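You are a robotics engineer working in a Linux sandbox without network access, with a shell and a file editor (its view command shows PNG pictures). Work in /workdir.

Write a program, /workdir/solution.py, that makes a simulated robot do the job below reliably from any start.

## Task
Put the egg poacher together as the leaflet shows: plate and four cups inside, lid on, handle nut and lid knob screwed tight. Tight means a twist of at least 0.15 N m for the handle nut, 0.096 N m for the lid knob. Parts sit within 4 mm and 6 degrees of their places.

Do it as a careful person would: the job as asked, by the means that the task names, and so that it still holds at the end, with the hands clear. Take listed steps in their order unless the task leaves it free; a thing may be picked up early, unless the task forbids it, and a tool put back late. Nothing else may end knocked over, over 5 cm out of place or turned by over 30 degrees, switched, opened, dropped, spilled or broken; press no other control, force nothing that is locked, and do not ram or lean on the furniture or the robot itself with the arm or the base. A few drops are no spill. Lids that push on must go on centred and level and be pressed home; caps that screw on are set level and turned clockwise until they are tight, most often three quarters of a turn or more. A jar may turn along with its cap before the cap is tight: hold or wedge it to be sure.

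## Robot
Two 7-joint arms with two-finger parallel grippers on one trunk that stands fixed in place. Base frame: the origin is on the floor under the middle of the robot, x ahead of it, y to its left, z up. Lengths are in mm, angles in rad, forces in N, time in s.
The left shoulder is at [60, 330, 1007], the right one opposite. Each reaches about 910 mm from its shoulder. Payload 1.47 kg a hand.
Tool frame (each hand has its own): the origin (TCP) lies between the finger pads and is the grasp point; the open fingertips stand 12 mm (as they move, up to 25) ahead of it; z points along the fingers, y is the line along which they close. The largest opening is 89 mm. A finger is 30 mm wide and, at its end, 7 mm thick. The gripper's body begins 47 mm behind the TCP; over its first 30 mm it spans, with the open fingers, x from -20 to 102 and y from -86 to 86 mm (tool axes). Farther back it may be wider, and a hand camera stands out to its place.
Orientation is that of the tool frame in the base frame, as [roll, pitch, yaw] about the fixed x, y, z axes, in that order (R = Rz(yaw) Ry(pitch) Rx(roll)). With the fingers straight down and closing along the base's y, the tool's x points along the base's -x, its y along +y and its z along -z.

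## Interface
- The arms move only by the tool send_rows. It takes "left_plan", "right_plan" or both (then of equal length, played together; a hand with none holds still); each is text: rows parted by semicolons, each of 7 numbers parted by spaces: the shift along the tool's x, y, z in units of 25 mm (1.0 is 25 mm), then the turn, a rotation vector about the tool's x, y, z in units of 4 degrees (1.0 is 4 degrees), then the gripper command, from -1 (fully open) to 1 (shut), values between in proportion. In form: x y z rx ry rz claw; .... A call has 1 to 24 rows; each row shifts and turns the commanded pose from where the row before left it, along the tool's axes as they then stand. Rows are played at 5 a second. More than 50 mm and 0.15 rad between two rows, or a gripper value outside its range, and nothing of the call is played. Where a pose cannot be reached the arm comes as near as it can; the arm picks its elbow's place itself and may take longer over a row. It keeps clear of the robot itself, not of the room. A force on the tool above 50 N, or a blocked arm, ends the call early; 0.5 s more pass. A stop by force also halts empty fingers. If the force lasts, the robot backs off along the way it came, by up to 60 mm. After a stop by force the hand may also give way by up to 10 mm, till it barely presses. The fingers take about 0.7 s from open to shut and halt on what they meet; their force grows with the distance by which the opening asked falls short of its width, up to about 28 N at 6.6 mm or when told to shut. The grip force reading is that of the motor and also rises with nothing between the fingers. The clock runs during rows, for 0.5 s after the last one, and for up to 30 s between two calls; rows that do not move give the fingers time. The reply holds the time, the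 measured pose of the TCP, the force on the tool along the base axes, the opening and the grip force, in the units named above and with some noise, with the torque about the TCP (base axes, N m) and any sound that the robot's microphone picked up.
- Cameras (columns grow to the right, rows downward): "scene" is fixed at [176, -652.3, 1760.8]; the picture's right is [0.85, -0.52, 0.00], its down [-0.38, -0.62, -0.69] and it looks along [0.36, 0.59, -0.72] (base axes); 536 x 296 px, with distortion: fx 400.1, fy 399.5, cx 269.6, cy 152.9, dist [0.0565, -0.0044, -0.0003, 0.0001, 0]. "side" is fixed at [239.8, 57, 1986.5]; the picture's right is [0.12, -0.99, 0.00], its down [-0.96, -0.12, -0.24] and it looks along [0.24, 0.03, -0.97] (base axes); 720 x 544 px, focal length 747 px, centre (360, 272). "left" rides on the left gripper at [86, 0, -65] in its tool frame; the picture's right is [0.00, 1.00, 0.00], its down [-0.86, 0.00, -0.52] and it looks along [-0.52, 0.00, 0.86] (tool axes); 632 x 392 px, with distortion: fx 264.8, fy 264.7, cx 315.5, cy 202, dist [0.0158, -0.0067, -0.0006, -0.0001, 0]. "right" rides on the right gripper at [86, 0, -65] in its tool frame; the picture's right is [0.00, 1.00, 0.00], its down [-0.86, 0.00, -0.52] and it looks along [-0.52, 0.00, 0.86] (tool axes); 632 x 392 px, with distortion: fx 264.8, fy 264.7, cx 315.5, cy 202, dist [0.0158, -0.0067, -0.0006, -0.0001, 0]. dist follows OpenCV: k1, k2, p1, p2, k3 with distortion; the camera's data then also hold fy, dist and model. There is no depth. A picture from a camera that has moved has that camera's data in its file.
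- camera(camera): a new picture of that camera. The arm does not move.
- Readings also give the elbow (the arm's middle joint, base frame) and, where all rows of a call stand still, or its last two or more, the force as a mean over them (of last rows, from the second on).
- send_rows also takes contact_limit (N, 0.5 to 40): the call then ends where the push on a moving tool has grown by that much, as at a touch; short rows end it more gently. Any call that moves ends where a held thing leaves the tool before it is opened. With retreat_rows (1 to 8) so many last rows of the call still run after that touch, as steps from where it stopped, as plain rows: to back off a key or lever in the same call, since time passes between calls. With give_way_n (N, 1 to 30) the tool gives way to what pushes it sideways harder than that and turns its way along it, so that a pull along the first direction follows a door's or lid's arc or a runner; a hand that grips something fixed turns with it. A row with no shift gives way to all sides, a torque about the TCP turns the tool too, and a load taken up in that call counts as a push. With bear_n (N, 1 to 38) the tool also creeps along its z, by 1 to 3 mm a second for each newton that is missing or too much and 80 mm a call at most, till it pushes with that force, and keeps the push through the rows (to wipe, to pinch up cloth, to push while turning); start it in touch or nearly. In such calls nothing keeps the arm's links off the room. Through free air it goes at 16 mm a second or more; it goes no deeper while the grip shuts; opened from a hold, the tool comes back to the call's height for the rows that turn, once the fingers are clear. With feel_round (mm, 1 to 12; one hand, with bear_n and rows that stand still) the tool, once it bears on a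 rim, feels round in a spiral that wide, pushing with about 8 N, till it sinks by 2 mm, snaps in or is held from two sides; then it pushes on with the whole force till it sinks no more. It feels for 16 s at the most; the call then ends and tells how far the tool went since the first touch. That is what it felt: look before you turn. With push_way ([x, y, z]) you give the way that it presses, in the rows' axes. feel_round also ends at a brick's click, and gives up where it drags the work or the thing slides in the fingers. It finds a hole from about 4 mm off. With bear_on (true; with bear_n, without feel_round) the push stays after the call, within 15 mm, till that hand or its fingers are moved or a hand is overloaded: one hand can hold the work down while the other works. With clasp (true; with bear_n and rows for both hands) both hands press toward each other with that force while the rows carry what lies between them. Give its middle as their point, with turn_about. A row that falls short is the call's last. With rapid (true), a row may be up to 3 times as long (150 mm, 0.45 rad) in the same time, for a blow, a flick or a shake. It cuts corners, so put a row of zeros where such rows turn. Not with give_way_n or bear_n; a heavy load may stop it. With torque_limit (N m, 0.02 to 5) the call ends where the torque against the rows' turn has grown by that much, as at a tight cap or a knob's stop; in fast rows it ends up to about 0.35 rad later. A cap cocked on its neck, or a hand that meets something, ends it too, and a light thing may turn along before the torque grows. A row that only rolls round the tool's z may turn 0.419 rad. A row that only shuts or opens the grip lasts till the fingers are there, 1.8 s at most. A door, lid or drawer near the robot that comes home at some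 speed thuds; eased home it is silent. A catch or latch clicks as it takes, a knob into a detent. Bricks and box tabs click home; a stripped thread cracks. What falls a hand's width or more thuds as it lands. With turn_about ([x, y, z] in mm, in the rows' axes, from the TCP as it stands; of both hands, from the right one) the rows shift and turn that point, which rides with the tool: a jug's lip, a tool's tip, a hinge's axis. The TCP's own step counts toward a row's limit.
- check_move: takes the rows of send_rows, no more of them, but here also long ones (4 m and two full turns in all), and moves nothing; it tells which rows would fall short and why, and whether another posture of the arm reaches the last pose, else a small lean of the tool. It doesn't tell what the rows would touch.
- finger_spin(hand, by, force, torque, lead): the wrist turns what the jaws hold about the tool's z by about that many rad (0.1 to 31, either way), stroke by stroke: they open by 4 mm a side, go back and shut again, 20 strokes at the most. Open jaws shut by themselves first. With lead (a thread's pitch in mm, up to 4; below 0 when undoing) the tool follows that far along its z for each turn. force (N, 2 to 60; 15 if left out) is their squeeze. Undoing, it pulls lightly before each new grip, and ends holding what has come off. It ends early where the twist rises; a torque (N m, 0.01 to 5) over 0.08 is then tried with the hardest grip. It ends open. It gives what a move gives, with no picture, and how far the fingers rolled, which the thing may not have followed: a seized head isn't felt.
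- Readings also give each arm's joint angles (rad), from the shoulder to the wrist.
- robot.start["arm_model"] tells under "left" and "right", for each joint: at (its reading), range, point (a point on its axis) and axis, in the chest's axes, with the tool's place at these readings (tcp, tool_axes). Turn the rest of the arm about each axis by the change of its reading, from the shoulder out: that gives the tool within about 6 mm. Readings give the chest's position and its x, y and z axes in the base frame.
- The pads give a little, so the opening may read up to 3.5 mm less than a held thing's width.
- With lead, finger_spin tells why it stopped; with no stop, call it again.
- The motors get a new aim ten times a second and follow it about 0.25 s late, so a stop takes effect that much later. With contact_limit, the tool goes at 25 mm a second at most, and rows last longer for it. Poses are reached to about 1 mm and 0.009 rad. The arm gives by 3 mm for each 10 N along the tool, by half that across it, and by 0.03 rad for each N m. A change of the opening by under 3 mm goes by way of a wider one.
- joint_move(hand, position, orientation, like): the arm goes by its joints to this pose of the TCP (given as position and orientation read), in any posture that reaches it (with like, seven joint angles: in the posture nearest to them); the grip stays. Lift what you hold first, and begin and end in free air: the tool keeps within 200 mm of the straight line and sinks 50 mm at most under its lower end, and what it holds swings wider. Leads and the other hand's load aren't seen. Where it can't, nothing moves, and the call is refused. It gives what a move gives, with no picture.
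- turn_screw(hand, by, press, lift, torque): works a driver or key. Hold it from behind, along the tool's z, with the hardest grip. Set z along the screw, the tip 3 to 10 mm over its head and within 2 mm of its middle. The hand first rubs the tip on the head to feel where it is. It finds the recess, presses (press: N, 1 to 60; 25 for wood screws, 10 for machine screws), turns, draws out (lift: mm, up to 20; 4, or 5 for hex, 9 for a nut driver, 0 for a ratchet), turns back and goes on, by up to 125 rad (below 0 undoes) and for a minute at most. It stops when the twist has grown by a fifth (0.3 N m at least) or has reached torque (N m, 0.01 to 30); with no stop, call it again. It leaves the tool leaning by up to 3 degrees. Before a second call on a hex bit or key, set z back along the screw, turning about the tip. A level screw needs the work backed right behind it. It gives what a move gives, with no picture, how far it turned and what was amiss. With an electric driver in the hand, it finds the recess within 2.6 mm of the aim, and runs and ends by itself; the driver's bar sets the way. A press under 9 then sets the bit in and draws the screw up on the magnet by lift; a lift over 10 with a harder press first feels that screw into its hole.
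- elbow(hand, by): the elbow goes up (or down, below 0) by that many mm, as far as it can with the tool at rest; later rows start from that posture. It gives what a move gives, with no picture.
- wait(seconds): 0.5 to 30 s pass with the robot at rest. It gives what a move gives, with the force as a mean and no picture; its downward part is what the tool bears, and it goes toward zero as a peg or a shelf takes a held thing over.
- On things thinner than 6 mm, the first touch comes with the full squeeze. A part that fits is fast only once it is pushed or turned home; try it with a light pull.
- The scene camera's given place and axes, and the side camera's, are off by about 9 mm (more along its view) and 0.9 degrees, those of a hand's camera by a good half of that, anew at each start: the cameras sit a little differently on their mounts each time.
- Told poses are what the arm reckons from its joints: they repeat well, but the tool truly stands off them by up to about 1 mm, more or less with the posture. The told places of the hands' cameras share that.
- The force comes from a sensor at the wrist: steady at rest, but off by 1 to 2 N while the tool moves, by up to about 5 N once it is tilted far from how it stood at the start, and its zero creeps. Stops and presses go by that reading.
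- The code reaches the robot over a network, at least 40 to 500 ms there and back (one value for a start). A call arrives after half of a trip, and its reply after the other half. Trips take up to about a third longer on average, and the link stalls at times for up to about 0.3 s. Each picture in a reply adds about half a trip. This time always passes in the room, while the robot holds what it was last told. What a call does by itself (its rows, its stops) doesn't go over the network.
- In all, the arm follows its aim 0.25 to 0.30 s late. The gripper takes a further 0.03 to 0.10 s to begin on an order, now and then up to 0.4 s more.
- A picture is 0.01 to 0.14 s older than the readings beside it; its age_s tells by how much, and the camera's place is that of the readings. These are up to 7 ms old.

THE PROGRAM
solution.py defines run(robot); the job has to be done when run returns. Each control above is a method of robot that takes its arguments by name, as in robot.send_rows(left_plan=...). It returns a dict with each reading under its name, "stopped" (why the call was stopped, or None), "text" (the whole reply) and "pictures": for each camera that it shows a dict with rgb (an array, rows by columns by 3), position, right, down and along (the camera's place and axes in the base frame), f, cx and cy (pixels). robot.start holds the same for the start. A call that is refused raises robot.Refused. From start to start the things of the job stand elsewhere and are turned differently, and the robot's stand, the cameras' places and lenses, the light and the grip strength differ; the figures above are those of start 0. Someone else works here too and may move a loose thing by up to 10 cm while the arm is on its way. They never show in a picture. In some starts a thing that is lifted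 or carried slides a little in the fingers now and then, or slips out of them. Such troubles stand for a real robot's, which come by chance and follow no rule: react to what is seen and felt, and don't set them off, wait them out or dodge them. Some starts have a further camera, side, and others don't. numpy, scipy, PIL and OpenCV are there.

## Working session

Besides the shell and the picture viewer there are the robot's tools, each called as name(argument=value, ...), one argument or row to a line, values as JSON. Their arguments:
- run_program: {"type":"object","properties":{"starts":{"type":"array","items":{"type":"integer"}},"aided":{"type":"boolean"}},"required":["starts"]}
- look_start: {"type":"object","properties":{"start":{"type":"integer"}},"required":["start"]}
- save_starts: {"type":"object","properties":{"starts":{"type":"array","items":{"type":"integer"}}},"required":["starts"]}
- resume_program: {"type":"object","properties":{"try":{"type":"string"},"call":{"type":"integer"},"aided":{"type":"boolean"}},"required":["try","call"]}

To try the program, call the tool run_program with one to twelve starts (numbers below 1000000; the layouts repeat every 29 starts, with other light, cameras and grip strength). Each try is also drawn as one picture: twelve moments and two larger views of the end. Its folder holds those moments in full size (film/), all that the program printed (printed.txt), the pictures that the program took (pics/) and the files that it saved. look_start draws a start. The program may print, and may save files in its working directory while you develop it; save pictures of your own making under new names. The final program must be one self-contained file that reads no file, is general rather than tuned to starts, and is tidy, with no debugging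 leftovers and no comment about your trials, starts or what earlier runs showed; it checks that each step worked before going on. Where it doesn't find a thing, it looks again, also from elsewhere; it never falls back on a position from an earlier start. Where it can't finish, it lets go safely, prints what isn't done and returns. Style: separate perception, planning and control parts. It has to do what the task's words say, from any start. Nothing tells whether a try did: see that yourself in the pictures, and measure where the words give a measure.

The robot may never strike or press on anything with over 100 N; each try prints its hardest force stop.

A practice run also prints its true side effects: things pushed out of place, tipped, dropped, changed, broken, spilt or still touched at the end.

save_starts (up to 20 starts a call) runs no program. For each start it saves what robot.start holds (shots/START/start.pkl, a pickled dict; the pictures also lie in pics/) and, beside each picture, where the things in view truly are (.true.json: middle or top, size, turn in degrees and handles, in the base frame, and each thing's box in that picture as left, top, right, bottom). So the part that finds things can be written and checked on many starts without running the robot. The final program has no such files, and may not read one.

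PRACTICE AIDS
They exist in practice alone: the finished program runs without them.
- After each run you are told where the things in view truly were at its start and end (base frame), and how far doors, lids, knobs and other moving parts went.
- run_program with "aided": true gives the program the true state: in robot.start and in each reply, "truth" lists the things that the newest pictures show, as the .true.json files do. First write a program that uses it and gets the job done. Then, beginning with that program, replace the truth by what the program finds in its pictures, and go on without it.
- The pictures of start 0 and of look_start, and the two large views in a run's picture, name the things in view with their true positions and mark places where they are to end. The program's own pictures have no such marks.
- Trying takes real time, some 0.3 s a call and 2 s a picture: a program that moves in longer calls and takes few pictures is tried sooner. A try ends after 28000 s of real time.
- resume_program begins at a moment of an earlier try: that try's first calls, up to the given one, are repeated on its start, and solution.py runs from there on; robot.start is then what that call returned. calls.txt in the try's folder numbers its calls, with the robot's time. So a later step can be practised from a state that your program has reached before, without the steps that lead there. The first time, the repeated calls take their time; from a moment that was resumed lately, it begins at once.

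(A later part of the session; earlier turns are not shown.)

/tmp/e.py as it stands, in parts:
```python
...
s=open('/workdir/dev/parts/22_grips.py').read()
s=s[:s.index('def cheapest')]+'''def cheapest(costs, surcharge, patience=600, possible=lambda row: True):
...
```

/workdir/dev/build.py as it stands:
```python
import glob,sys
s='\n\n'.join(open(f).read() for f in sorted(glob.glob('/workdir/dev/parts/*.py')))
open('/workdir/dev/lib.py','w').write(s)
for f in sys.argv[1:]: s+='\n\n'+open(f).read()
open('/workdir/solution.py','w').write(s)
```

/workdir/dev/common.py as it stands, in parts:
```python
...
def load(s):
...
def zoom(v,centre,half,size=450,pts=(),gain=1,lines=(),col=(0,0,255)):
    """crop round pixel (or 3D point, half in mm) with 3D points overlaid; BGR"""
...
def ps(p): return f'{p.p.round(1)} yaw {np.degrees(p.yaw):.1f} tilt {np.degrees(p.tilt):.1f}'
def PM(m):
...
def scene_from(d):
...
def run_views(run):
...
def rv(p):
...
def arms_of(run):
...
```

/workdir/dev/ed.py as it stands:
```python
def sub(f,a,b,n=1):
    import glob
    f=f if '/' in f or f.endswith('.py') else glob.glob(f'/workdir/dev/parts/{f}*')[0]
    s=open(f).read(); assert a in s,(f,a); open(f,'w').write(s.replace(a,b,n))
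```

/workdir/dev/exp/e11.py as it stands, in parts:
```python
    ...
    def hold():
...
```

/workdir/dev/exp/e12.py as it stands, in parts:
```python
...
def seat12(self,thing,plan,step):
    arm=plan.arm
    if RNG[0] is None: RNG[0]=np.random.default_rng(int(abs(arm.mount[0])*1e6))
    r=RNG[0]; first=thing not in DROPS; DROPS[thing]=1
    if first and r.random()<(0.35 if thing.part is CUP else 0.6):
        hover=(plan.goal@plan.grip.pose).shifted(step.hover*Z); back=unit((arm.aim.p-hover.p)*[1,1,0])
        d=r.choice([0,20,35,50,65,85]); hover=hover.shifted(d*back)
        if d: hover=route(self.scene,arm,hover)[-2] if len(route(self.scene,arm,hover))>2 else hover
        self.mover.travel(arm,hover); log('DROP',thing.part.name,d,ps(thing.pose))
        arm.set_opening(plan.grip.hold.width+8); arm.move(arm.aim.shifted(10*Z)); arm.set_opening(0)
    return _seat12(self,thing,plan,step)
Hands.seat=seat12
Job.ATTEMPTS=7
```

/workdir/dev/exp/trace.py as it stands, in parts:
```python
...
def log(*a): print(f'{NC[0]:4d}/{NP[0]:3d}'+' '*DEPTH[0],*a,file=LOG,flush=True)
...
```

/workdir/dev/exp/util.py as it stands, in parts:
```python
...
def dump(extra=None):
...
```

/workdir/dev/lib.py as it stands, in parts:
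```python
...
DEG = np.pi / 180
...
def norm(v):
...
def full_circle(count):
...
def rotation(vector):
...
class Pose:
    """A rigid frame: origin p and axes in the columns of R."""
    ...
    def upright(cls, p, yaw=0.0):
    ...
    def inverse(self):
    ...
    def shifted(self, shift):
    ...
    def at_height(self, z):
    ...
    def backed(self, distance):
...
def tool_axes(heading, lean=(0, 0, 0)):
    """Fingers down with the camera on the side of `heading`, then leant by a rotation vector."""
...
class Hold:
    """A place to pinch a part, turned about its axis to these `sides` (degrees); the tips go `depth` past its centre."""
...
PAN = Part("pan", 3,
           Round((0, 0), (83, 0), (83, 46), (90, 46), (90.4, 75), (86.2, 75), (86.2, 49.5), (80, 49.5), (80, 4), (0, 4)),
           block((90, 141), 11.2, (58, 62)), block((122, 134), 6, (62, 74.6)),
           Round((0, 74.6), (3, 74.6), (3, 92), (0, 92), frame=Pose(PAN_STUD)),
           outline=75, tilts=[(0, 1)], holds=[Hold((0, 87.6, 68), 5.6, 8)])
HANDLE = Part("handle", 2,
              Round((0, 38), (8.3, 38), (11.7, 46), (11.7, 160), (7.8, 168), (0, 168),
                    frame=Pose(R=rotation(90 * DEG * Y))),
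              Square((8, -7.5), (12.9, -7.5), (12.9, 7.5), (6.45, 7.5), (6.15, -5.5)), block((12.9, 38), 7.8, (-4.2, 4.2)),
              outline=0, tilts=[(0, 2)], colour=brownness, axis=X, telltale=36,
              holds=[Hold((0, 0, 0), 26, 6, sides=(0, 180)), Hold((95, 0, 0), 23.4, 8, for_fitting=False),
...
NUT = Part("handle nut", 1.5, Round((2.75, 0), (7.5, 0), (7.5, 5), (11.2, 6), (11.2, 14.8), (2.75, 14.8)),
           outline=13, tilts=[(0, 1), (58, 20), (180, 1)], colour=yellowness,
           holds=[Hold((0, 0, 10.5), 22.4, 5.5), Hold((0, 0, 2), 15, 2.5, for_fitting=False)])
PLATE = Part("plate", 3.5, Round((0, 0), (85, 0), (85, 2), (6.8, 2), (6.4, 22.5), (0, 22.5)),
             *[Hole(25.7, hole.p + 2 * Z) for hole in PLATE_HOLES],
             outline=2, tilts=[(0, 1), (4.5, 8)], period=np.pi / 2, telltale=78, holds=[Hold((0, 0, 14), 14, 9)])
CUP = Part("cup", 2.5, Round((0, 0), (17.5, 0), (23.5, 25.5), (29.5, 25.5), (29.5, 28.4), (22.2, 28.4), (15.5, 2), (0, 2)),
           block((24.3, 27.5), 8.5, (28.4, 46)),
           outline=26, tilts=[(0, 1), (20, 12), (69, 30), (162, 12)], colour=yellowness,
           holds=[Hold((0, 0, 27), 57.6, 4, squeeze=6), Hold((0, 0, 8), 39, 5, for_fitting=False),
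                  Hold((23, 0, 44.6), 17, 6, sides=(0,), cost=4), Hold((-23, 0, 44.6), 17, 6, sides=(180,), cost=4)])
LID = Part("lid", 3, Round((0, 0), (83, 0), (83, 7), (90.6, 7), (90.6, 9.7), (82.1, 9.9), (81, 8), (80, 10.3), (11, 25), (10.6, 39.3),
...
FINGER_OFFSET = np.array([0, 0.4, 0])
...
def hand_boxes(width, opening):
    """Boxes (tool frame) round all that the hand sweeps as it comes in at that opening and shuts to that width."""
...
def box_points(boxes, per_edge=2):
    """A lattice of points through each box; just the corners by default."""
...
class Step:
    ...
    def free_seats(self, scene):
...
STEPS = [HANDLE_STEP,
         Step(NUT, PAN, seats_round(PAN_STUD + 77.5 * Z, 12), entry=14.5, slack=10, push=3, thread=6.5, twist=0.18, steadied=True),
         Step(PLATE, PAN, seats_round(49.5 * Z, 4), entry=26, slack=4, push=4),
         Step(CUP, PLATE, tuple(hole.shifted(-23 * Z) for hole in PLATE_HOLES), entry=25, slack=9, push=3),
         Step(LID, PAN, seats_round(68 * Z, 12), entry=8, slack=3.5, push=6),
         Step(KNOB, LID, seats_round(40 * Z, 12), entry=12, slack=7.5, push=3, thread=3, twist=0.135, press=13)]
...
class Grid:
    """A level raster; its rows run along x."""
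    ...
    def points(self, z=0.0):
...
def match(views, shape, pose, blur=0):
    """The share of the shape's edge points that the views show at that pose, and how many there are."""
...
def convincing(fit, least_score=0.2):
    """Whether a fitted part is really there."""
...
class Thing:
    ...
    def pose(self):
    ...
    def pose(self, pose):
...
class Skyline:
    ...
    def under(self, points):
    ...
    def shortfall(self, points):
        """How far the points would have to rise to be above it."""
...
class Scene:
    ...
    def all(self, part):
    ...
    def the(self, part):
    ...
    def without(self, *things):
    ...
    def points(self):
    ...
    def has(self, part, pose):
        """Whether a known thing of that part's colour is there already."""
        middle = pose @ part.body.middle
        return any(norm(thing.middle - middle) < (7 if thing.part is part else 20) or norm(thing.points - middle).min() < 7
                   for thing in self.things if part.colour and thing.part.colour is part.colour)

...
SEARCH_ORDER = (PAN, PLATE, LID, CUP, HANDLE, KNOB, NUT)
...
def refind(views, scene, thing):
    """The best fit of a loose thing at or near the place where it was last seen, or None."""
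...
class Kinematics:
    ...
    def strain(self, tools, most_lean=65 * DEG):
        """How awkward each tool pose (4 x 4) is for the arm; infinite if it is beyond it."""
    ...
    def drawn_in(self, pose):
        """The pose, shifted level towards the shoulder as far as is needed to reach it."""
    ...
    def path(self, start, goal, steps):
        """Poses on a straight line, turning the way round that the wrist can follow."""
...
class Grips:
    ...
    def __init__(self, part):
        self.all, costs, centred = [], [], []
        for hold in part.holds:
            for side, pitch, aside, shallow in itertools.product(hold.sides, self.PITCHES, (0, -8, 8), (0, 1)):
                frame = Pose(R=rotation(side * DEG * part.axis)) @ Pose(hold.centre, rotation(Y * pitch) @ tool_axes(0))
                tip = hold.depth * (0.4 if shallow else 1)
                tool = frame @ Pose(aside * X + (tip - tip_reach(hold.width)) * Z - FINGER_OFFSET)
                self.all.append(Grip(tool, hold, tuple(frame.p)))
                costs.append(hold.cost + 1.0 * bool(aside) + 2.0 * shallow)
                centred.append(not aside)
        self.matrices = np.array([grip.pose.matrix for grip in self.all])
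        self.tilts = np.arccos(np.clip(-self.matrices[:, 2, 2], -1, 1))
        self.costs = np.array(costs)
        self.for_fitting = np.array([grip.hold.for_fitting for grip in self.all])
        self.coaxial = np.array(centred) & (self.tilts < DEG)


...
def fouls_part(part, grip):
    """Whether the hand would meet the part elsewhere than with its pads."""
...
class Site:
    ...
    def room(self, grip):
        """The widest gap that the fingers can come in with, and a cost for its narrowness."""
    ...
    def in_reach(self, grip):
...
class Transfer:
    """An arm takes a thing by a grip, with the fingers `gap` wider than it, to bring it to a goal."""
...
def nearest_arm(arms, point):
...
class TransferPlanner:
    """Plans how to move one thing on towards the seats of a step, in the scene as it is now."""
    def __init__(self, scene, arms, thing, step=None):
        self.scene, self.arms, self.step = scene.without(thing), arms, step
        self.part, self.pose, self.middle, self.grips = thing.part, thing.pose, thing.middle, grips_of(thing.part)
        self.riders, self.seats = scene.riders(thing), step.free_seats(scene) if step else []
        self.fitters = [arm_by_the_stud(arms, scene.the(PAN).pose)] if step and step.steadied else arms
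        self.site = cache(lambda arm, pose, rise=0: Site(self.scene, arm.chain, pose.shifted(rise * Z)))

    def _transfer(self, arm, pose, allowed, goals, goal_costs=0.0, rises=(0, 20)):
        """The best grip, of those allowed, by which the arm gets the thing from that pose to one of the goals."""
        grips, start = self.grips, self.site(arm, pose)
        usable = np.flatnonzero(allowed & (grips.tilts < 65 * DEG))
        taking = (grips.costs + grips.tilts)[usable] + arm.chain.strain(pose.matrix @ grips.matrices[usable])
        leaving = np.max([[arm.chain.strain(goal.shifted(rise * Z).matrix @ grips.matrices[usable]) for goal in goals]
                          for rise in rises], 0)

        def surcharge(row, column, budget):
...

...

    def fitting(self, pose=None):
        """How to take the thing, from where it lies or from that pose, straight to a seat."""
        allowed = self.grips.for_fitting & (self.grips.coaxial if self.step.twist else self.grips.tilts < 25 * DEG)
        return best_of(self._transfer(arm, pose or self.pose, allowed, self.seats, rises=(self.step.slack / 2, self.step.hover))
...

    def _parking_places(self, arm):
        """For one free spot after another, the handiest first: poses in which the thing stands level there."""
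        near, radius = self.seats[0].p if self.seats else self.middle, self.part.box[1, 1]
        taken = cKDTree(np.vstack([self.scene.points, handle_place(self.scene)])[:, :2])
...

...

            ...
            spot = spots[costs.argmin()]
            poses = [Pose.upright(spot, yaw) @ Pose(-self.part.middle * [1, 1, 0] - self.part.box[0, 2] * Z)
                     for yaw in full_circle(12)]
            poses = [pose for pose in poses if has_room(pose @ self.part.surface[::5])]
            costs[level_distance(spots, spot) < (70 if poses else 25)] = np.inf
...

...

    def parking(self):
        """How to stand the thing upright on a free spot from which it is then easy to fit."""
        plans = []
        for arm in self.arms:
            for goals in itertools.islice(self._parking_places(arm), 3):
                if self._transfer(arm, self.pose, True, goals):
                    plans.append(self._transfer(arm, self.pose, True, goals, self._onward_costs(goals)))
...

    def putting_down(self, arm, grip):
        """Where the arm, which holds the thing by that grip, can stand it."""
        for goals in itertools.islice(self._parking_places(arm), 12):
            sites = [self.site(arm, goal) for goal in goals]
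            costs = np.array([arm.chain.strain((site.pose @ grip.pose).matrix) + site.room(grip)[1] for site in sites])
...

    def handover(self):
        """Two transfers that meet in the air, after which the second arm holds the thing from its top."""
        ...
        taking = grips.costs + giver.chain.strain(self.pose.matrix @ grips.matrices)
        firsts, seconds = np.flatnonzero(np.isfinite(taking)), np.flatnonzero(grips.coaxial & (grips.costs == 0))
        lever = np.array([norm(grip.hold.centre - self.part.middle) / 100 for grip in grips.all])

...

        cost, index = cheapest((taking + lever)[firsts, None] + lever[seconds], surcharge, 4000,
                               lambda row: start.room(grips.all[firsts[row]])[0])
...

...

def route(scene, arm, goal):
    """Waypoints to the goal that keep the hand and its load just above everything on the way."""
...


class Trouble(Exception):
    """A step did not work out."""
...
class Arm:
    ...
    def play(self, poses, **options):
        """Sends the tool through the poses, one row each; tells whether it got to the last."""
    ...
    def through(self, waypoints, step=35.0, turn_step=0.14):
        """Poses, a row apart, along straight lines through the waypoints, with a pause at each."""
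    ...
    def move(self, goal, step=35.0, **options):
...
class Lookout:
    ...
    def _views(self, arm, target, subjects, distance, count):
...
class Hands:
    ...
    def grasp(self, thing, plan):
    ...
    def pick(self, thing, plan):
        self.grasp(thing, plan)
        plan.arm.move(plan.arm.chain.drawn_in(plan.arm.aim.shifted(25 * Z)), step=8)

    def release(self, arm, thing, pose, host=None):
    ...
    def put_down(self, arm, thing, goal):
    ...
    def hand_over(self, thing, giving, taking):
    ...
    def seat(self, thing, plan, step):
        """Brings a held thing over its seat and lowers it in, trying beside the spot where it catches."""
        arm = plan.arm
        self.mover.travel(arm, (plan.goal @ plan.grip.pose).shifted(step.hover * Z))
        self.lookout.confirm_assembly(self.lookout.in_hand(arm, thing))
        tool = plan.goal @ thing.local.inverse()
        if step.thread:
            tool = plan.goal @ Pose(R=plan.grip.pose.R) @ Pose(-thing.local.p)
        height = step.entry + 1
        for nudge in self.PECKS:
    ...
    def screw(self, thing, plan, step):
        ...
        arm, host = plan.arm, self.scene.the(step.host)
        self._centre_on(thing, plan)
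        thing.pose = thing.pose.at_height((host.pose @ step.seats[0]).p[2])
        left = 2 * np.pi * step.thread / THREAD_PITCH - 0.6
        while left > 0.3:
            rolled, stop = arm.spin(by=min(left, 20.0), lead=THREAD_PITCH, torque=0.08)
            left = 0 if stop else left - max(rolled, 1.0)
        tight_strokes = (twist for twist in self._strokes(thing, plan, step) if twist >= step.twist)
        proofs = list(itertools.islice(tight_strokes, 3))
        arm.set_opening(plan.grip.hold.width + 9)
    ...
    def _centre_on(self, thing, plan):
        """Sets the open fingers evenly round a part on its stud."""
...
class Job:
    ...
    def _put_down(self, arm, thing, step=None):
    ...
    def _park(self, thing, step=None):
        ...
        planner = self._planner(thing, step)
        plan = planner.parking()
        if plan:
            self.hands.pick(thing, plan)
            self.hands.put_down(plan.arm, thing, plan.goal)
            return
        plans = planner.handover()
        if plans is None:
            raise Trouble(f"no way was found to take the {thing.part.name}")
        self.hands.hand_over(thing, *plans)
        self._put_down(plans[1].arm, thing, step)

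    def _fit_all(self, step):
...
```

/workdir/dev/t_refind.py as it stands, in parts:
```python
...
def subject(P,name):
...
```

```bash
cd /workdir/dev; cat > t_stuck.py <<'E'
from common import *
import lib,time,sys
from lib import *
def show(v):
    if v is None: return 'None'
    t=v.goal@v.grip.pose; return f'<{v.arm.side} c{v.cost:.1f} gap{v.gap} w{v.grip.hold.width} g{v.grip.pose.p} lean{180-t.tilt/DEG:.0f} -> {ps(v.goal)}>'
for run,n,part in (('023_start66',82,CUP),('023_start84',53,NUT),('023_start79',44,NUT)):
    V=run_views(run); sc=scene_from(V[n]['state']); arms=arms_of(run); step=next(s for s in STEPS if s.part is part)
    th=max((t for t in sc.all(part) if t.host is None),key=lambda t:t.pose.tilt)
    print(run,ps(th.pose),'pan',ps(sc.the(PAN).pose),'local',sc.the(PAN).pose.inverse()@th.middle)
    P=TransferPlanner(sc,arms,th,step); t0=time.time()
    for arm in arms:
        site=P.site(arm,th.pose); G=P.grips; st=arm.chain.strain(th.pose.matrix@G.matrices); ok=[i for i in np.flatnonzero(np.isfinite(st))[::3] if site.room(G.all[i])[0] and not fouls_part(part,G.all[i]) and site.in_reach(G.all[i])]
        print(arm.side,np.isfinite(st).sum(),len(ok),sorted({(G.all[i].hold.width,round(G.tilts[i]/DEG)) for i in ok}))
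    print(' park',show(P.parking()),time.time()-t0)
    h=P.handover(); print(' hand',h and list(map(show,h)),time.time()-t0)
    cv2.imwrite(f'/tmp/s_{run[-2:]}.png',zoom(rv(V[n-1]),th.middle,90))
cv2.imwrite('/tmp/m.png',np.hstack([cv2.imread(f'/tmp/s_{k}.png') for k in (66,84,79)]))
E
./py t_stuck.py
```

```text
023_start66 [669.9 -97.7 804.5] yaw -13.9 tilt 59.5 pan [644.2 -45.2 750.3] yaw -91.0 tilt 0.2 local [40.88 31.44 61.27]
left 1304 0 []
right 1116 0 []
 park None 3.210224151611328
 hand None 4.3749425411224365
023_start84 [ 722.9 -383.7  764.1] yaw -180.0 tilt 180.0 pan [ 647.6 -156.6  750.1] yaw -91.1 tilt 0.0 local [225.68  79.42   6.58]
left 0 0 []
right 2199 174 [(15, 140), (15, 150), (15, 160), (15, 170), (15, 180), (22.4, 170), (22.4, 180)]
 park None 1.5858731269836426
 hand None 2.332449436187744
023_start79 [ 553.8 -277.   764.5] yaw 179.9 tilt 180.0 pan [595.4 -93.7 750.1] yaw -90.0 tilt 0.0 local [183.31 -41.8    7.03]
left 661 10 [(15, 140), (15, 150), (15, 160)]
right 2992 32 [(15, 140), (15, 150), (15, 160), (15, 170), (15, 180)]
 park None 1.5916008949279785
 hand None 2.646045684814453
```

View /tmp/m.png

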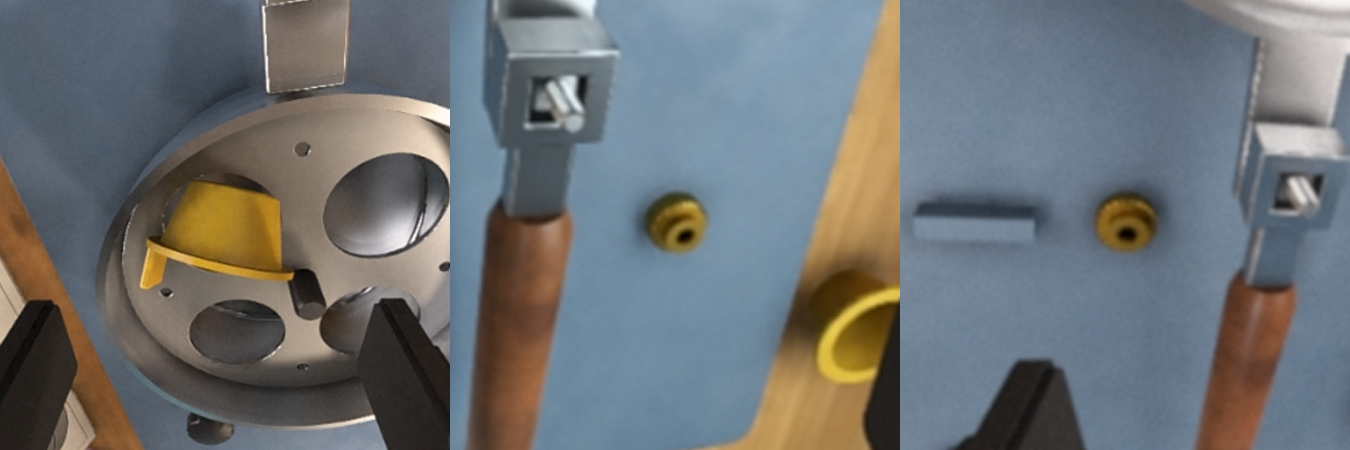

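```bash
cd /workdir/runs; grep -n "" 023_start68/log.txt | cut -c1-200 | grep -n "DROP\|TROUBLE\|refind cup\|_check\|=====" | sed -n 8,60p | cut -d: -f3-; cat ../dev/t_refind.py ../dev/cases.py
```

```text
 270/ 60 ===== _fit_all step plate t=597
 334/ 72  = _check plate  misfit [ 0.7 -0.4  1.4] 
 335/ 72 ===== _fit_all step cup t=694
 346/ 75   = refind cup fit [ 704.  -270.3  750.6] y19 t0.0 s0.57 n718 ch[-0.  -0.   0.1][-0. -0. -1.] c0.93 | err [ 1.  -0.3  0.6] y-70 t0  
 369/ 80 DROP cup 20 [616.4 -80.7 840.7] y6 t1.5
 374/ 80  TROUBLE the cup slipped out of the fingers
 386/ 83   = refind cup fit [617.8 -74.5 801. ] y19 t45.0 s0.56 n696 ch[-0. -0.  0.][-0.  -0.   0.1] c0.75 | err [0.4 0.  1.2] y-86 t45  17s
 412/ 88   = refind cup fit [ 641.9 -239.2  750.8] y-0 t0.0 s0.58 n723 ch[-0.1 -0.   0. ][-0.  -0.  -0.1] c0.92 | err [ 1.  -0.2  0.8] y-90 t0  
 449/ 97  = _check cup  misfit [ 0.6 -0.1  1.1] 
 458/100   = refind cup fit [ 387.7 -417.6  740.4] y-169 t0.0 s0.58 n471 ch[0. 0. 0.][-0.   0.   0.5] c0.92 | err [ 0.7 -0.6  0.4] y100 t0  
 467/103   = refind cup fit [ 387.7 -417.3  740.5] y-170 t0.0 s0.53 n727 ch[ 0. -0.  0.][-0.   0.  -0.8] c0.89 | err [ 0.7 -0.3  0.5] y100 t0  
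 499/109  = _check cup  misfit [0.7 2.2 1.8] 
 508/112   = refind cup fit [ 500.  -462.4  750.7] y164 t0.0 s0.57 n730 ch[ 0.  -0.   0.1][-0.   0.   0.1] c0.82 | err [ 1.  -0.4  0.7] y74 t0  
 537/118  = _check cup  misfit [0.7 1.  1.8] 
 547/121   = refind cup fit [ 615.9 -518.5  740.5] y96 t0.0 s0.55 n731 ch[-0. -0.  0.][ 0.  -0.   0.3] c0.95 | err [ 0.9 -0.5  0.5] y5 t0  
 561/123 DROP cup 65 [559.  -82.6 839.6] y97 t1.6
 566/123  TROUBLE the cup slipped out of the fingers
 576/126   = refind cup fit [509.  -73.2 831.8] y-178 t179.0 s0.31 n555 ch[-0.  -0.2 -0.2][0.6 0.3 0.1] c0.78 | err [ 0.3 -0.4  8.8] y97 t0  13s
 585/129   = refind cup fit [511.2 -73.6 832.9] y-12 t177.0 s0.31 n536 ch[0.1 0.  0.9][0.6 1.1 0.5] c0.85 | err [ 1.1 -0.3  9.9] y97 t0  15s
 597/131   TROUBLE the fingers did not close on the cup
 608/134   = refind cup fit [511.1 -73.3 833.2] y-161 t177.0 s0.31 n533 ch[0.1 0.  0.4][ 0.6  0.5 -0.2] c0.76 | err [ 0.8 -0.3 10.2] y97 t0  16s
 618/136   TROUBLE the fingers did not close on the cup
 628/139   = refind cup fit [509.6 -73.4 834. ] y-175 t179.6 s0.31 n543 ch[-0.1  0.1  2.3][0.2 0.7 0.6] c0.75 | err [ 0.5 -0.4 11. ] y97 t0  16s
 640/141   TROUBLE the fingers did not close on the cup
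 650/144   = refind cup fit [511.2 -73.6 832.9] y-160 t176.9 s0.33 n537 ch[0.  0.  0.5][ 0.3  0.4 -0.2] c0.74 | err [ 0.9 -0.4  9.9] y97 t0  16s
 662/146   TROUBLE the fingers did not close on the cup
 672/149   = refind cup fit [510.9 -73.4 832.8] y-160 t177.5 s0.33 n533 ch[ 0.1 -0.   0.6][ 0.5  0.7 -0.2] c0.70 | err [ 0.9 -0.3  9.8] y97 t0  15s
 684/151   TROUBLE the fingers did not close on the cup
"""t_refind.py k/n [filter...]: refind on recorded close-ups; prints only the doubtful ones"""
import sys,time
from lib import *; from common import *
NAMES={PAN:'poacher pan',HANDLE:'pan handle',NUT:'handle nut',PLATE:'cup plate',CUP:'egg cup',LID:'poacher lid',KNOB:'lid knob'}
np.set_printoptions(precision=1)
def subject(P,name):
    sc=scene_from(P[-1]['state']); vs=[rv(p) for p in P]
    return vs,sc,min((t for t in sc.things if t.part.name==name and t.host is None),key=lambda t:sum(norm(v.project(t.middle)-v.centre) for v in vs))
if __name__=='__main__':
    C=pickle.load(open('cases.pkl','rb')); k,n=map(int,sys.argv[1].split('/')); F=sys.argv[2:]; seen={}; keys=[]
    for key in C:
        seen[key[0],key[2]]=seen.get((key[0],key[2]),0)+1
        if any(f in '%s/%d %s'%key for f in F) if F else seen[key[0],key[2]]<(4 if key[2]=='handle' else 99): keys.append(key)
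    good=[]
    for key in keys[k::n]:
        P=C[key]; vs,sc,th=subject(P,key[2]); t0=time.time(); f=refind(vs,sc,th); dt=time.time()-t0
        T=[t for t in P[-1]['truth'] or [] if t['name']==NAMES[th.part]]
        if f is None or not T: print(*key,f and ps(f.pose),'truth',[(t['centre'],t['tilt']) for t in T],'%.0fs'%dt,flush=True); continue
        m=f.pose@th.part.middle; t=min(T,key=lambda t:norm(m-t['centre'])); e=m-t['centre']; ts=telling_score(f)
        if F or norm(e)>3.6 or abs(f.pose.tilt/DEG-t['tilt'])>3 or ts<0.33: print(*key,'s%.2f/%.2f'%(f.score,ts),'tilt %.0f/%d'%(f.pose.tilt/DEG,t['tilt']),e,'%.0fs'%dt,flush=True)
        else: good.append(dt)
    print(len(good),'good, %.1fs'%np.mean(good or [0]))
"""collects close-up cases (refind calls) from traced runs into cases.pkl"""
import re,glob,pickle,os
from common import *
out=pickle.load(open('cases.pkl','rb')) if os.path.exists('cases.pkl') else {}
for d in sorted(glob.glob('/workdir/runs/*/views.pkl')):
    run=d.split('/')[-2]
    if any(k[0]==run for k in out): continue
    V=run_views(run)
    for l in open(d.replace('views.pkl','log.txt')):
        m=re.match(r'\s*\d+/\s*(\d+)\s+= refind (handle nut|handle|cup|plate|lid knob|lid) ',l)
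        if m:
            n=int(m[1])
            if all(k in V for k in (n-2,n-1,n)): out[run,n,m[2]]=[V[k] for k in (n-2,n-1,n)]
pickle.dump(out,open('cases.pkl','wb'))
from collections import Counter
print(Counter(k[2] for k in out))
```

```bash
cd /workdir/dev; cat > /tmp/a.py <<'E'
from t_refind import *
V=run_views('023_start68'); P=[V[k] for k in (124,125,126)]
vs,sc,th=subject(P,'cup')
print([(t['centre'],round(t['yaw']),round(t['tilt'])) for t in P[-1]['truth'] if t['name']=='egg cup'])
for t in sc.all(CUP): print(ps(t.pose),t.host and t.host.part.name)
cv2.imwrite('/tmp/m.png',np.hstack([zoom(v,sc.the(PLATE).middle,100) for v in vs]))
E
./py /tmp/a.py
```

```text
[([605.0, -62.0, 800.0], -84, 0), ([509.0, -73.0, 800.0], 97, 0), ([563.0, -116.0, 825.0], 12, 48), ([563.0, -116.0, 800.0], -172, 0)]
[550.4 -18.8 783.4] yaw 97.4 tilt 1.4 None
[606.5 -61.8 777.6] yaw 6.9 tilt 0.3 plate
[509.6 -73.5 777.6] yaw -172.1 tilt 0.2 plate
[ 564.2 -116.4  777.6] yaw -81.6 tilt 0.5 plate
```

View /tmp/m.png

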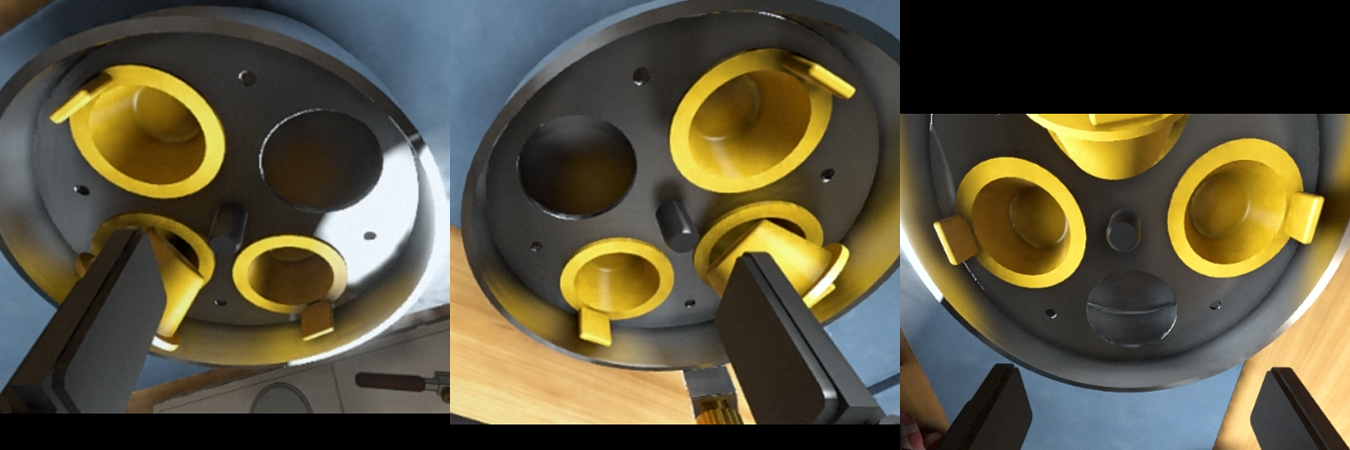

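```bash
cd /workdir/dev; rm -rf parts_old; cp -r parts parts_old; cat > /tmp/e.py <<'E'
from ed import sub
sub('24',"step.free_seats(scene) if step","step.free_seats(self.scene) if step")
sub('34',"""        self._centre_on(thing, plan)
        thing.pose = thing.pose.at_height((host.pose @ step.seats[0]).p[2])
""","""        self._centre_on(thing, plan)
""")
sub('34',"""            left = 0 if stop else left - max(rolled, 1.0)
""","""            left = 0 if stop else left - max(rolled, 1.0)
        thing.pose = Pose(arm.pose @ FINGER_OFFSET).at_height((host.pose @ step.seats[0]).p[2])
""")
sub('22',"""            for side, pitch, aside, shallow in itertools.product(hold.sides, self.PITCHES, (0, -8, 8), (0, 1)):
                frame = Pose(R=rotation(side * DEG * part.axis)) @ Pose(hold.centre, rotation(Y * pitch) @ tool_axes(0))
""","""            rolls = (0, np.pi) if np.cross(hold.centre, part.axis).any() else (0,)
            for side, pitch, roll, aside, shallow in itertools.product(hold.sides, self.PITCHES, rolls, (0, -8, 8), (0, 1)):
                frame = Pose(R=rotation(side * DEG * part.axis)) @ Pose(hold.centre, rotation(Y * pitch) @ tool_axes(roll))
""")
sub('22',"""        self.tilts = np.arccos(np.clip(-self.matrices[:, 2, 2], -1, 1))
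""","")
sub('22',"""        self.coaxial = np.array(centred) & (self.tilts < DEG)
""","""        self.coaxial = np.array(centred) & (self.leans(Pose()) < DEG)

    def leans(self, pose):
        \"\"\"How far each grip has the fingers from straight down when the part has that pose.\"\"\"
        return np.arccos(np.clip(-self.matrices[:, :3, 2] @ pose.R[2], -1, 1))
""")
sub('05',"""                  Hold((23, 0, 44.6), 17, 6, sides=(0,), cost=4), Hold((-23, 0, 44.6), 17, 6, sides=(180,), cost=4)])""",
"""                  Hold((23, 0, 44.6), 17, 6, sides=(0,), cost=4), Hold((12, 0, 27), 56, 3, for_fitting=False, cost=5),
                  Hold((0, 22.8, 26), 13.4, 4, for_fitting=False, cost=5)])""")
sub('24',"""        grips, start = self.grips, self.site(arm, pose)
        usable = np.flatnonzero(allowed & (grips.tilts < 65 * DEG))
        taking = (grips.costs + grips.tilts)[usable]""","""        grips, start, leans = self.grips, self.site(arm, pose), self.grips.leans(goals[0])
        usable = np.flatnonzero(allowed & (leans < 65 * DEG))
        taking = (grips.costs + leans)[usable]""")
sub('24',"else self.grips.tilts < 25 * DEG)","else self.grips.leans(Pose()) < 25 * DEG)")
sub('24','''    def _parking_places(self, arm):
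        """For one free spot after another, the handiest first: poses in which the thing stands level there."""
''','''    def _parking_places(self, arm, upright):
        """For one free spot after another, the handiest first: poses of the thing there, upright or as it lies now."""
        lie = Pose(R=np.eye(3) if upright else self.pose.R) @ Pose(-self.part.middle)
        lie = lie.shifted(-(lie @ self.part.surface)[:, 2].min() * Z)
''')
sub('24',"""            poses = [Pose.upright(spot, yaw) @ Pose(-self.part.middle * [1, 1, 0] - self.part.box[0, 2] * Z)
                     for yaw in full_circle(12)]
""","""            poses = [Pose.upright(spot, yaw) @ lie for yaw in full_circle(12)]
""")
sub('24','''    def parking(self):
        """How to stand the thing upright on a free spot from which it is then easy to fit."""
        plans = []
        for arm in self.arms:
            for goals in itertools.islice(self._parking_places(arm), 3):
''','''    def parking(self, upright=True):
        """How to put the thing on a free spot, if possible one from which it is then easy to fit."""
        plans = []
        for arm in self.arms:
            for goals in itertools.islice(self._parking_places(arm, upright), 3):
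''')
sub('24','''can stand it."""
        for goals in itertools.islice(self._parking_places(arm), 12):
''','''can leave it."""
        for goals in itertools.chain(*(itertools.islice(self._parking_places(arm, upright), 12) for upright in (True, False))):
''')
sub('24',"np.flatnonzero(grips.coaxial & (grips.costs == 0))","np.flatnonzero(grips.coaxial & (grips.costs <= 2))")
sub('24',"(taking + lever)[firsts, None] + lever[seconds]","(taking + lever)[firsts, None] + (grips.costs + lever)[seconds]")
sub('40','''        plan = planner.parking()
        if plan:
            self.hands.pick(thing, plan)
            self.hands.put_down(plan.arm, thing, plan.goal)
            return
        plans = planner.handover()
        if plans is None:
            raise Trouble(f"no way was found to take the {thing.part.name}")
        self.hands.hand_over(thing, *plans)
        self._put_down(plans[1].arm, thing, step)
''','''        match planner.parking() or planner.handover() or planner.parking(upright=False):
            case Transfer() as plan:
                self.hands.pick(thing, plan)
                self.hands.put_down(plan.arm, thing, plan.goal)
            case giving, taking:
                self.hands.hand_over(thing, giving, taking)
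                self._put_down(taking.arm, thing, step)
            case _:
                raise Trouble(f"no way was found to take the {thing.part.name}")
''')
sub('15','''        middle = pose @ part.body.middle
        return any(norm(thing.middle - middle) < (7 if thing.part is part else 20) or norm(thing.points - middle).min() < 7
''','''        middle, widest = pose @ part.body.middle, pose @ part.holds[0].centre
        return any(norm(thing.middle - middle) < (7 if thing.part is part else 20) or norm(thing.points - middle).min() < 7
                   or norm(thing.pose @ part.holds[0].centre - widest) < 5
''')
sub('24','''def route(scene, arm, goal):''','''def way_out(scene, arm, thing):
    """The shortest level shift that takes a hand and the thing in it from under whatever overhangs them."""
    others = scene.without(thing)
    relief, obstacles = others.relief(3), cKDTree(others.points)
    bulk = np.vstack([thing.points, arm.pose @ box_points(hand_boxes(arm.opening, arm.opening), 4)]) + 4 * Z
    for shift in sorted(Grid((-90, -90), (90, 90), 6).points().reshape(-1, 3), key=norm):
        gaps = (obstacles.query(bulk + share * shift, distance_upper_bound=3)[0].min() for share in np.linspace(1, 0.2, 9))
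        if relief.shortfall(bulk + shift) < 15 and (not shift.any() or all(gap > 2 for gap in gaps)):
            return shift
    return np.zeros(3)


def route(scene, arm, goal):''')
sub('34','''        self.grasp(thing, plan)
        plan.arm.move(plan.arm.chain.drawn_in(plan.arm.aim.shifted(25 * Z)), step=8)
''','''        arm = plan.arm
        self.grasp(thing, plan)
        shift = way_out(self.scene, arm, thing)
        if shift.any():
            arm.play(arm.through([arm.aim.shifted(4 * Z), arm.aim.shifted(4 * Z + shift)], step=8))
        arm.move(arm.chain.drawn_in(arm.aim.shifted(25 * Z)), step=8)
''')
E
./py /tmp/e.py; python3 build.py exp/trace.py; sed -i 's/G.tilts\[i\]/G.leans(Pose())[i]/' t_stuck.py; ./py t_stuck.py
```

```text
023_start66 [669.9 -97.7 804.5] yaw -13.9 tilt 59.5 pan [644.2 -45.2 750.3] yaw -91.0 tilt 0.2 local [40.88 31.44 61.27]
left 3855 21 [(13.4, 10), (13.4, 20), (13.4, 30), (13.4, 40), (13.4, 50), (56, 50), (56, 60), (56, 70), (56, 80)]
right 3254 19 [(13.4, 40), (13.4, 50), (56, 50), (56, 60), (56, 70), (56, 80), (56, 90), (56, 100), (56, 110)]
 park <left c8.9 gap20 w13.4 g[ -1.3  -23.54  46.19] lean20 -> [440.  -80.  739.3] yaw -90.0 tilt 0.0> 7.286028146743774
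 hand None 9.03149676322937
023_start84 [ 722.9 -383.7  764.1] yaw -180.0 tilt 180.0 pan [ 647.6 -156.6  750.1] yaw -91.1 tilt 0.0 local [225.68  79.42   6.58]
left 0 0 []
right 2199 174 [(15, 140), (15, 150), (15, 160), (15, 170), (15, 180), (22.4, 170), (22.4, 180)]
 park None 1.4837524890899658
 hand None 2.399500846862793
023_start79 [ 553.8 -277.   764.5] yaw 179.9 tilt 180.0 pan [595.4 -93.7 750.1] yaw -90.0 tilt 0.0 local [183.31 -41.8    7.03]
left 661 10 [(15, 140), (15, 150), (15, 160)]
right 2992 32 [(15, 140), (15, 150), (15, 160), (15, 170), (15, 180)]
 park None 1.4986813068389893
 hand ['<right c2.7 gap12 w15 g[  0.    0.4 -21. ] lean90 -> [420.   -6.4 895. ] yaw -180.0 tilt 90.0>', '<left c2.7 gap16 w22.4 g[-0.   -0.4  33.71] lean90 -> [420.   -6.4 895. ] yaw -180.0 tilt 90.0>'] 3.1039586067199707
```

```bash
cd /workdir/dev; cat > /tmp/e.py <<'E'
from ed import sub
sub('24',"surcharge, 4000,","surcharge, 40000,")
E
./py /tmp/e.py; python3 build.py exp/trace.py; sed -i "s/^    cv2.imwrite(f'\/tmp\/s_/    print(' lies',show(P.parking(False)),time.time()-t0)\n&/" t_stuck.py; ./py t_stuck.py | grep -v "^left\|^right"
cat > /tmp/a.py <<'E'
from common import *
from lib import *
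import re,time
class A: pass
for run in sorted(d.split('/')[-1] for d in glob.glob('/workdir/runs/02[23]*')):
    V=run_views(run); L=open(f'/workdir/runs/{run}/log.txt').read().split('\n'); name=None; k=0
    for l in L:
        m=re.match(r'\s*\d+/\s*(\d+)\s+grasp (handle nut|handle|cup|plate|lid knob|lid|pan) ',l)
        if m: name=m[2]
        m=re.match(r'\s*\d+/\s*(\d+)\s+= grasp\s+op ([\d.]+)',l)
        if m and name!='pan':
            p=V[int(m[1])]; sc=scene_from(p['state']); a=A(); a.pose=PM(p['tool']).backed(-12); a.opening=float(m[2])
            th=min(sc.all(next(q for q in SEARCH_ORDER if q.name==name)),key=lambda t:norm(t.middle-a.pose.p))
            if th.held: continue
            t0=time.time(); s=way_out(sc,a,th); dt=time.time()-t0; k+=1
            if s.any() or dt>0.3: print(run,m[1],name,ps(th.pose),s,'%.1fs'%dt)
E
./py /tmp/a.py
```

```text
023_start66 [669.9 -97.7 804.5] yaw -13.9 tilt 59.5 pan [644.2 -45.2 750.3] yaw -91.0 tilt 0.2 local [40.88 31.44 61.27]
 park <left c8.9 gap20 w13.4 g[ -1.3  -23.54  46.19] lean20 -> [440.  -80.  739.3] yaw -90.0 tilt 0.0> 5.689967393875122
 hand ['<right c9.9 gap12 w56 g[-16.54 -27.84  28.1 ] lean56 -> [413.1 -13.5 861.4] yaw 21.2 tilt 56.2>', '<left c9.9 gap16 w39 g[ 0.2   0.35 27.31] lean56 -> [413.1 -13.5 861.4] yaw 21.2 tilt 56.2>'] 7.783442735671997
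 lies <right c16.1 gap12 w56 g[-16.48 -27.74  29.46] lean10 -> [442.3 -99.7 754.4] yaw 16.1 tilt 59.5> 16.590121030807495
023_start84 [ 722.9 -383.7  764.1] yaw -180.0 tilt 180.0 pan [ 647.6 -156.6  750.1] yaw -91.1 tilt 0.0 local [225.68  79.42   6.58]
 park None 0.9495127201080322
 hand ['<right c2.1 gap20 w15 g[  0.    0.4 -21. ] lean90 -> [419.6  -6.4 932.9] yaw -180.0 tilt 90.0>', '<left c2.1 gap16 w22.4 g[-0.28  0.28 33.71] lean90 -> [419.6  -6.4 932.9] yaw -180.0 tilt 90.0>'] 2.16379976272583
 lies <right c20.0 gap20 w15 g[  0.    0.4 -21. ] lean0 -> [ 560.  -400.   763.9] yaw -180.0 tilt 180.0> 2.398026466369629
023_start79 [ 553.8 -277.   764.5] yaw 179.9 tilt 180.0 pan [595.4 -93.7 750.1] yaw -90.0 tilt 0.0 local [183.31 -41.8    7.03]
 park None 0.9751331806182861
 hand ['<right c2.7 gap12 w15 g[  0.    0.4 -21. ] lean90 -> [420.   -6.4 895. ] yaw -180.0 tilt 90.0>', '<left c2.7 gap16 w22.4 g[-0.   -0.4  33.71] lean90 -> [420.   -6.4 895. ] yaw -180.0 tilt 90.0>'] 1.7905211448669434
 lies <right c20.4 gap20 w15 g[  3.99   0.4  -20.65] lean10 -> [ 520.  -340.   764.5] yaw 179.9 tilt 180.0> 2.426058530807495
023_start59 127 cup [612.3 117.7 802.1] yaw 135.9 tilt 0.7 [6. 6. 0.] 0.0s
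023_start68 26 handle [ 601.1 -189.5  764.2] yaw -82.9 tilt 80.0 [ 24. -18.   0.] 0.0s
023_start68 68 plate [537.8  97.8 750.1] yaw -0.1 tilt 0.1 [ 0. 18.  0.] 0.0s
023_start70 101 cup [ 629.4 -155.5  803.1] yaw -134.2 tilt 0.2 [0. 6. 0.] 0.0s
023_start73 26 handle [ 594.6 -124.1  828.4] yaw -88.7 tilt 15.7 [-90. -60.   0.] 2.5s
023_start73 127 cup [637.3 -34.6 799.4] yaw 62.3 tilt 24.1 [0. 0. 0.] 0.3s
023_start73 158 lid [613.5  90.3 799.2] yaw 73.9 tilt 36.3 [0. 0. 0.] 1.5s
023_start76 37 handle nut [ 619.5 -119.   749.9] yaw 0.0 tilt 0.0 [-6.  0.  0.] 0.0s
023_start76 134 lid [680.   95.7 799.4] yaw 71.2 tilt 36.1 [0. 0. 0.] 1.6s
023_start82 105 cup [ 637.5 -285.7  750.2] yaw 169.8 tilt 0.1 [ 0. -6.  0.] 0.0s
023_start84 31 handle [ 646.1 -275.9  824.4] yaw -90.0 tilt 14.3 [0. 0. 0.] 2.1s
```

```bash
cd /workdir/dev; cat > /tmp/e.py <<'E'
from ed import sub
sub('24','''    for shift in sorted(Grid((-90, -90), (90, 90), 6).points().reshape(-1, 3), key=norm):
        gaps = (obstacles.query(bulk + share * shift, distance_upper_bound=3)[0].min() for share in np.linspace(1, 0.2, 9))
        if relief.shortfall(bulk + shift) < 15 and (not shift.any() or all(gap > 2 for gap in gaps)):
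            return shift
''','''    if (others.relief().under(bulk) > bulk[:, 2] + 15).sum() > 12:
        for shift in sorted(Grid((-60, -60), (60, 60), 6).points().reshape(-1, 3), key=norm):
            gaps = (obstacles.query(bulk + share * shift, distance_upper_bound=3)[0].min() for share in np.linspace(1, 0.2, 9))
            if relief.shortfall(bulk + shift) < 15 and all(gap > 2 for gap in gaps):
                return shift
''')
E
./py /tmp/e.py; python3 build.py exp/trace.py; ./py /tmp/a.py; ls -la cases.pkl
```

```text
023_start68 26 handle [ 601.1 -189.5  764.2] yaw -82.9 tilt 80.0 [ 24. -18.   0.] 0.1s
023_start68 68 plate [537.8  97.8 750.1] yaw -0.1 tilt 0.1 [ 0. 18.  0.] 0.0s
023_start73 158 lid [613.5  90.3 799.2] yaw 73.9 tilt 36.3 [0. 0. 0.] 0.8s
023_start76 134 lid [680.   95.7 799.4] yaw 71.2 tilt 36.1 [0. 0. 0.] 0.7s
-rw-r--r-- 1 agent agent 253829165 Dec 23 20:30 cases.pkl
```

```bash
cd /workdir/dev; cat > /tmp/e.py <<'E'
from ed import sub
sub('32','''    def _look_closely(self, thing):
        """Follows a loose thing up from where it was last seen until it is in the middle of the views."""
        part = thing.part
        for _ in range(3):
            expected = thing.middle
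            target = thing.pose @ (30 * X) if part is HANDLE else expected
            views = self._views(nearest_arm(self.arms, target), target, [thing], 140 + 0.8 * part.box[1, 1], 3)
            fit = refind(views, self.scene, thing) if views else None
            if fit is None:
''','''    def _look_for(self, thing):
        """Looks at the place where a thing was last seen, also from farther off if that leaves doubt; gives its fit."""
        target, views, fit = thing.pose @ (30 * X) if thing.part is HANDLE else thing.middle, [], None
        for distance in (140, 250):
            views += self._views(nearest_arm(self.arms, target), target, [thing], distance + 0.8 * thing.part.box[1, 1], 3)
            fit = refind(views, self.scene, thing) if views else None
            if fit and convincing(fit, BEYOND_DOUBT):
                break
        return fit

    def _look_closely(self, thing):
        """Follows a loose thing up from where it was last seen until it is in the middle of the views."""
        for _ in range(3):
            expected, fit = thing.middle, self._look_for(thing)
            if fit is None:
''')
sub('16',"convincing(fit, 0.35)","convincing(fit, BEYOND_DOUBT)")
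sub('16',"WHOLE_COUNTER = np.array([355, 590, 0])\n","WHOLE_COUNTER = np.array([355, 590, 0])\nBEYOND_DOUBT = 0.35\n")
E
./py /tmp/e.py; python3 build.py exp/trace.py
cat > cases2.py <<'E'
"""close-ups right after drops -> cases2.pkl"""
import re,glob,pickle,os,sys
from common import *
out=pickle.load(open('cases2.pkl','rb')) if os.path.exists('cases2.pkl') else {}
for d in sorted(glob.glob(f'/workdir/runs/{sys.argv[1]}*/views.pkl')):
    run=d.split('/')[-2]; V=run_views(run); armed=0
    for l in open(d.replace('views.pkl','log.txt')):
        if 'slipped' in l: armed=1
        m=re.match(r'\s*\d+/\s*(\d+)\s+= refind (handle nut|handle|cup|plate|lid knob|lid) ',l)
        if m and armed:
            n=int(m[1]); armed=0; out[run,n,m[2]]=[V[k] for k in (n-2,n-1,n)]
pickle.dump(out,open('cases2.pkl','wb')); print(len(out))
E
./py cases2.py 023; sed -i "s/open('cases.pkl','rb')/open(os.environ.get('CASES','cases.pkl'),'rb')/; s/^import sys,time/import sys,time,os/" t_refind.py
(CASES=cases2.pkl ./py t_refind.py 0/2 > /tmp/r0.txt 2>&1 &  CASES=cases2.pkl ./py t_refind.py 1/2 > /tmp/r1.txt 2>&1; wait); cat /tmp/r0.txt /tmp/r1.txt
```

```text
32
023_start59 39 handle s0.52/0.52 tilt 148/90 [-3.7  3.9  0.4] 5s
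023_start64 30 handle nut s0.45/0.45 tilt 4/0 [-0.8 -0.4  0.4] 1s
023_start68 126 cup None truth [([605.0, -62.0, 800.0], 0), ([509.0, -73.0, 800.0], 0), ([563.0, -116.0, 825.0], 48), ([563.0, -116.0, 800.0], 0)] 15s
023_start81 48 handle nut s0.47/0.47 tilt 3/0 [1.1 0.2 0.6] 1s
12 good, 16.7s
023_start82 149 lid knob None truth [([455.0, 316.0, 756.0], 64)] 8s
15 good, 15.8s
```

```bash
cd /workdir/dev; sed -i 's/arm.set_opening(0)$/arm.set_opening(0); self.mover.check_load(arm)/; s/Job.ATTEMPTS=7/Job.ATTEMPTS=8/; s/0.35 if thing.part is CUP else 0.6/0.4 if thing.part is CUP else 0.8 if thing.part is NUT else 0.4/' exp/e12.py; python3 build.py exp/trace.py exp/e12.py
```

```text
(no output)
```

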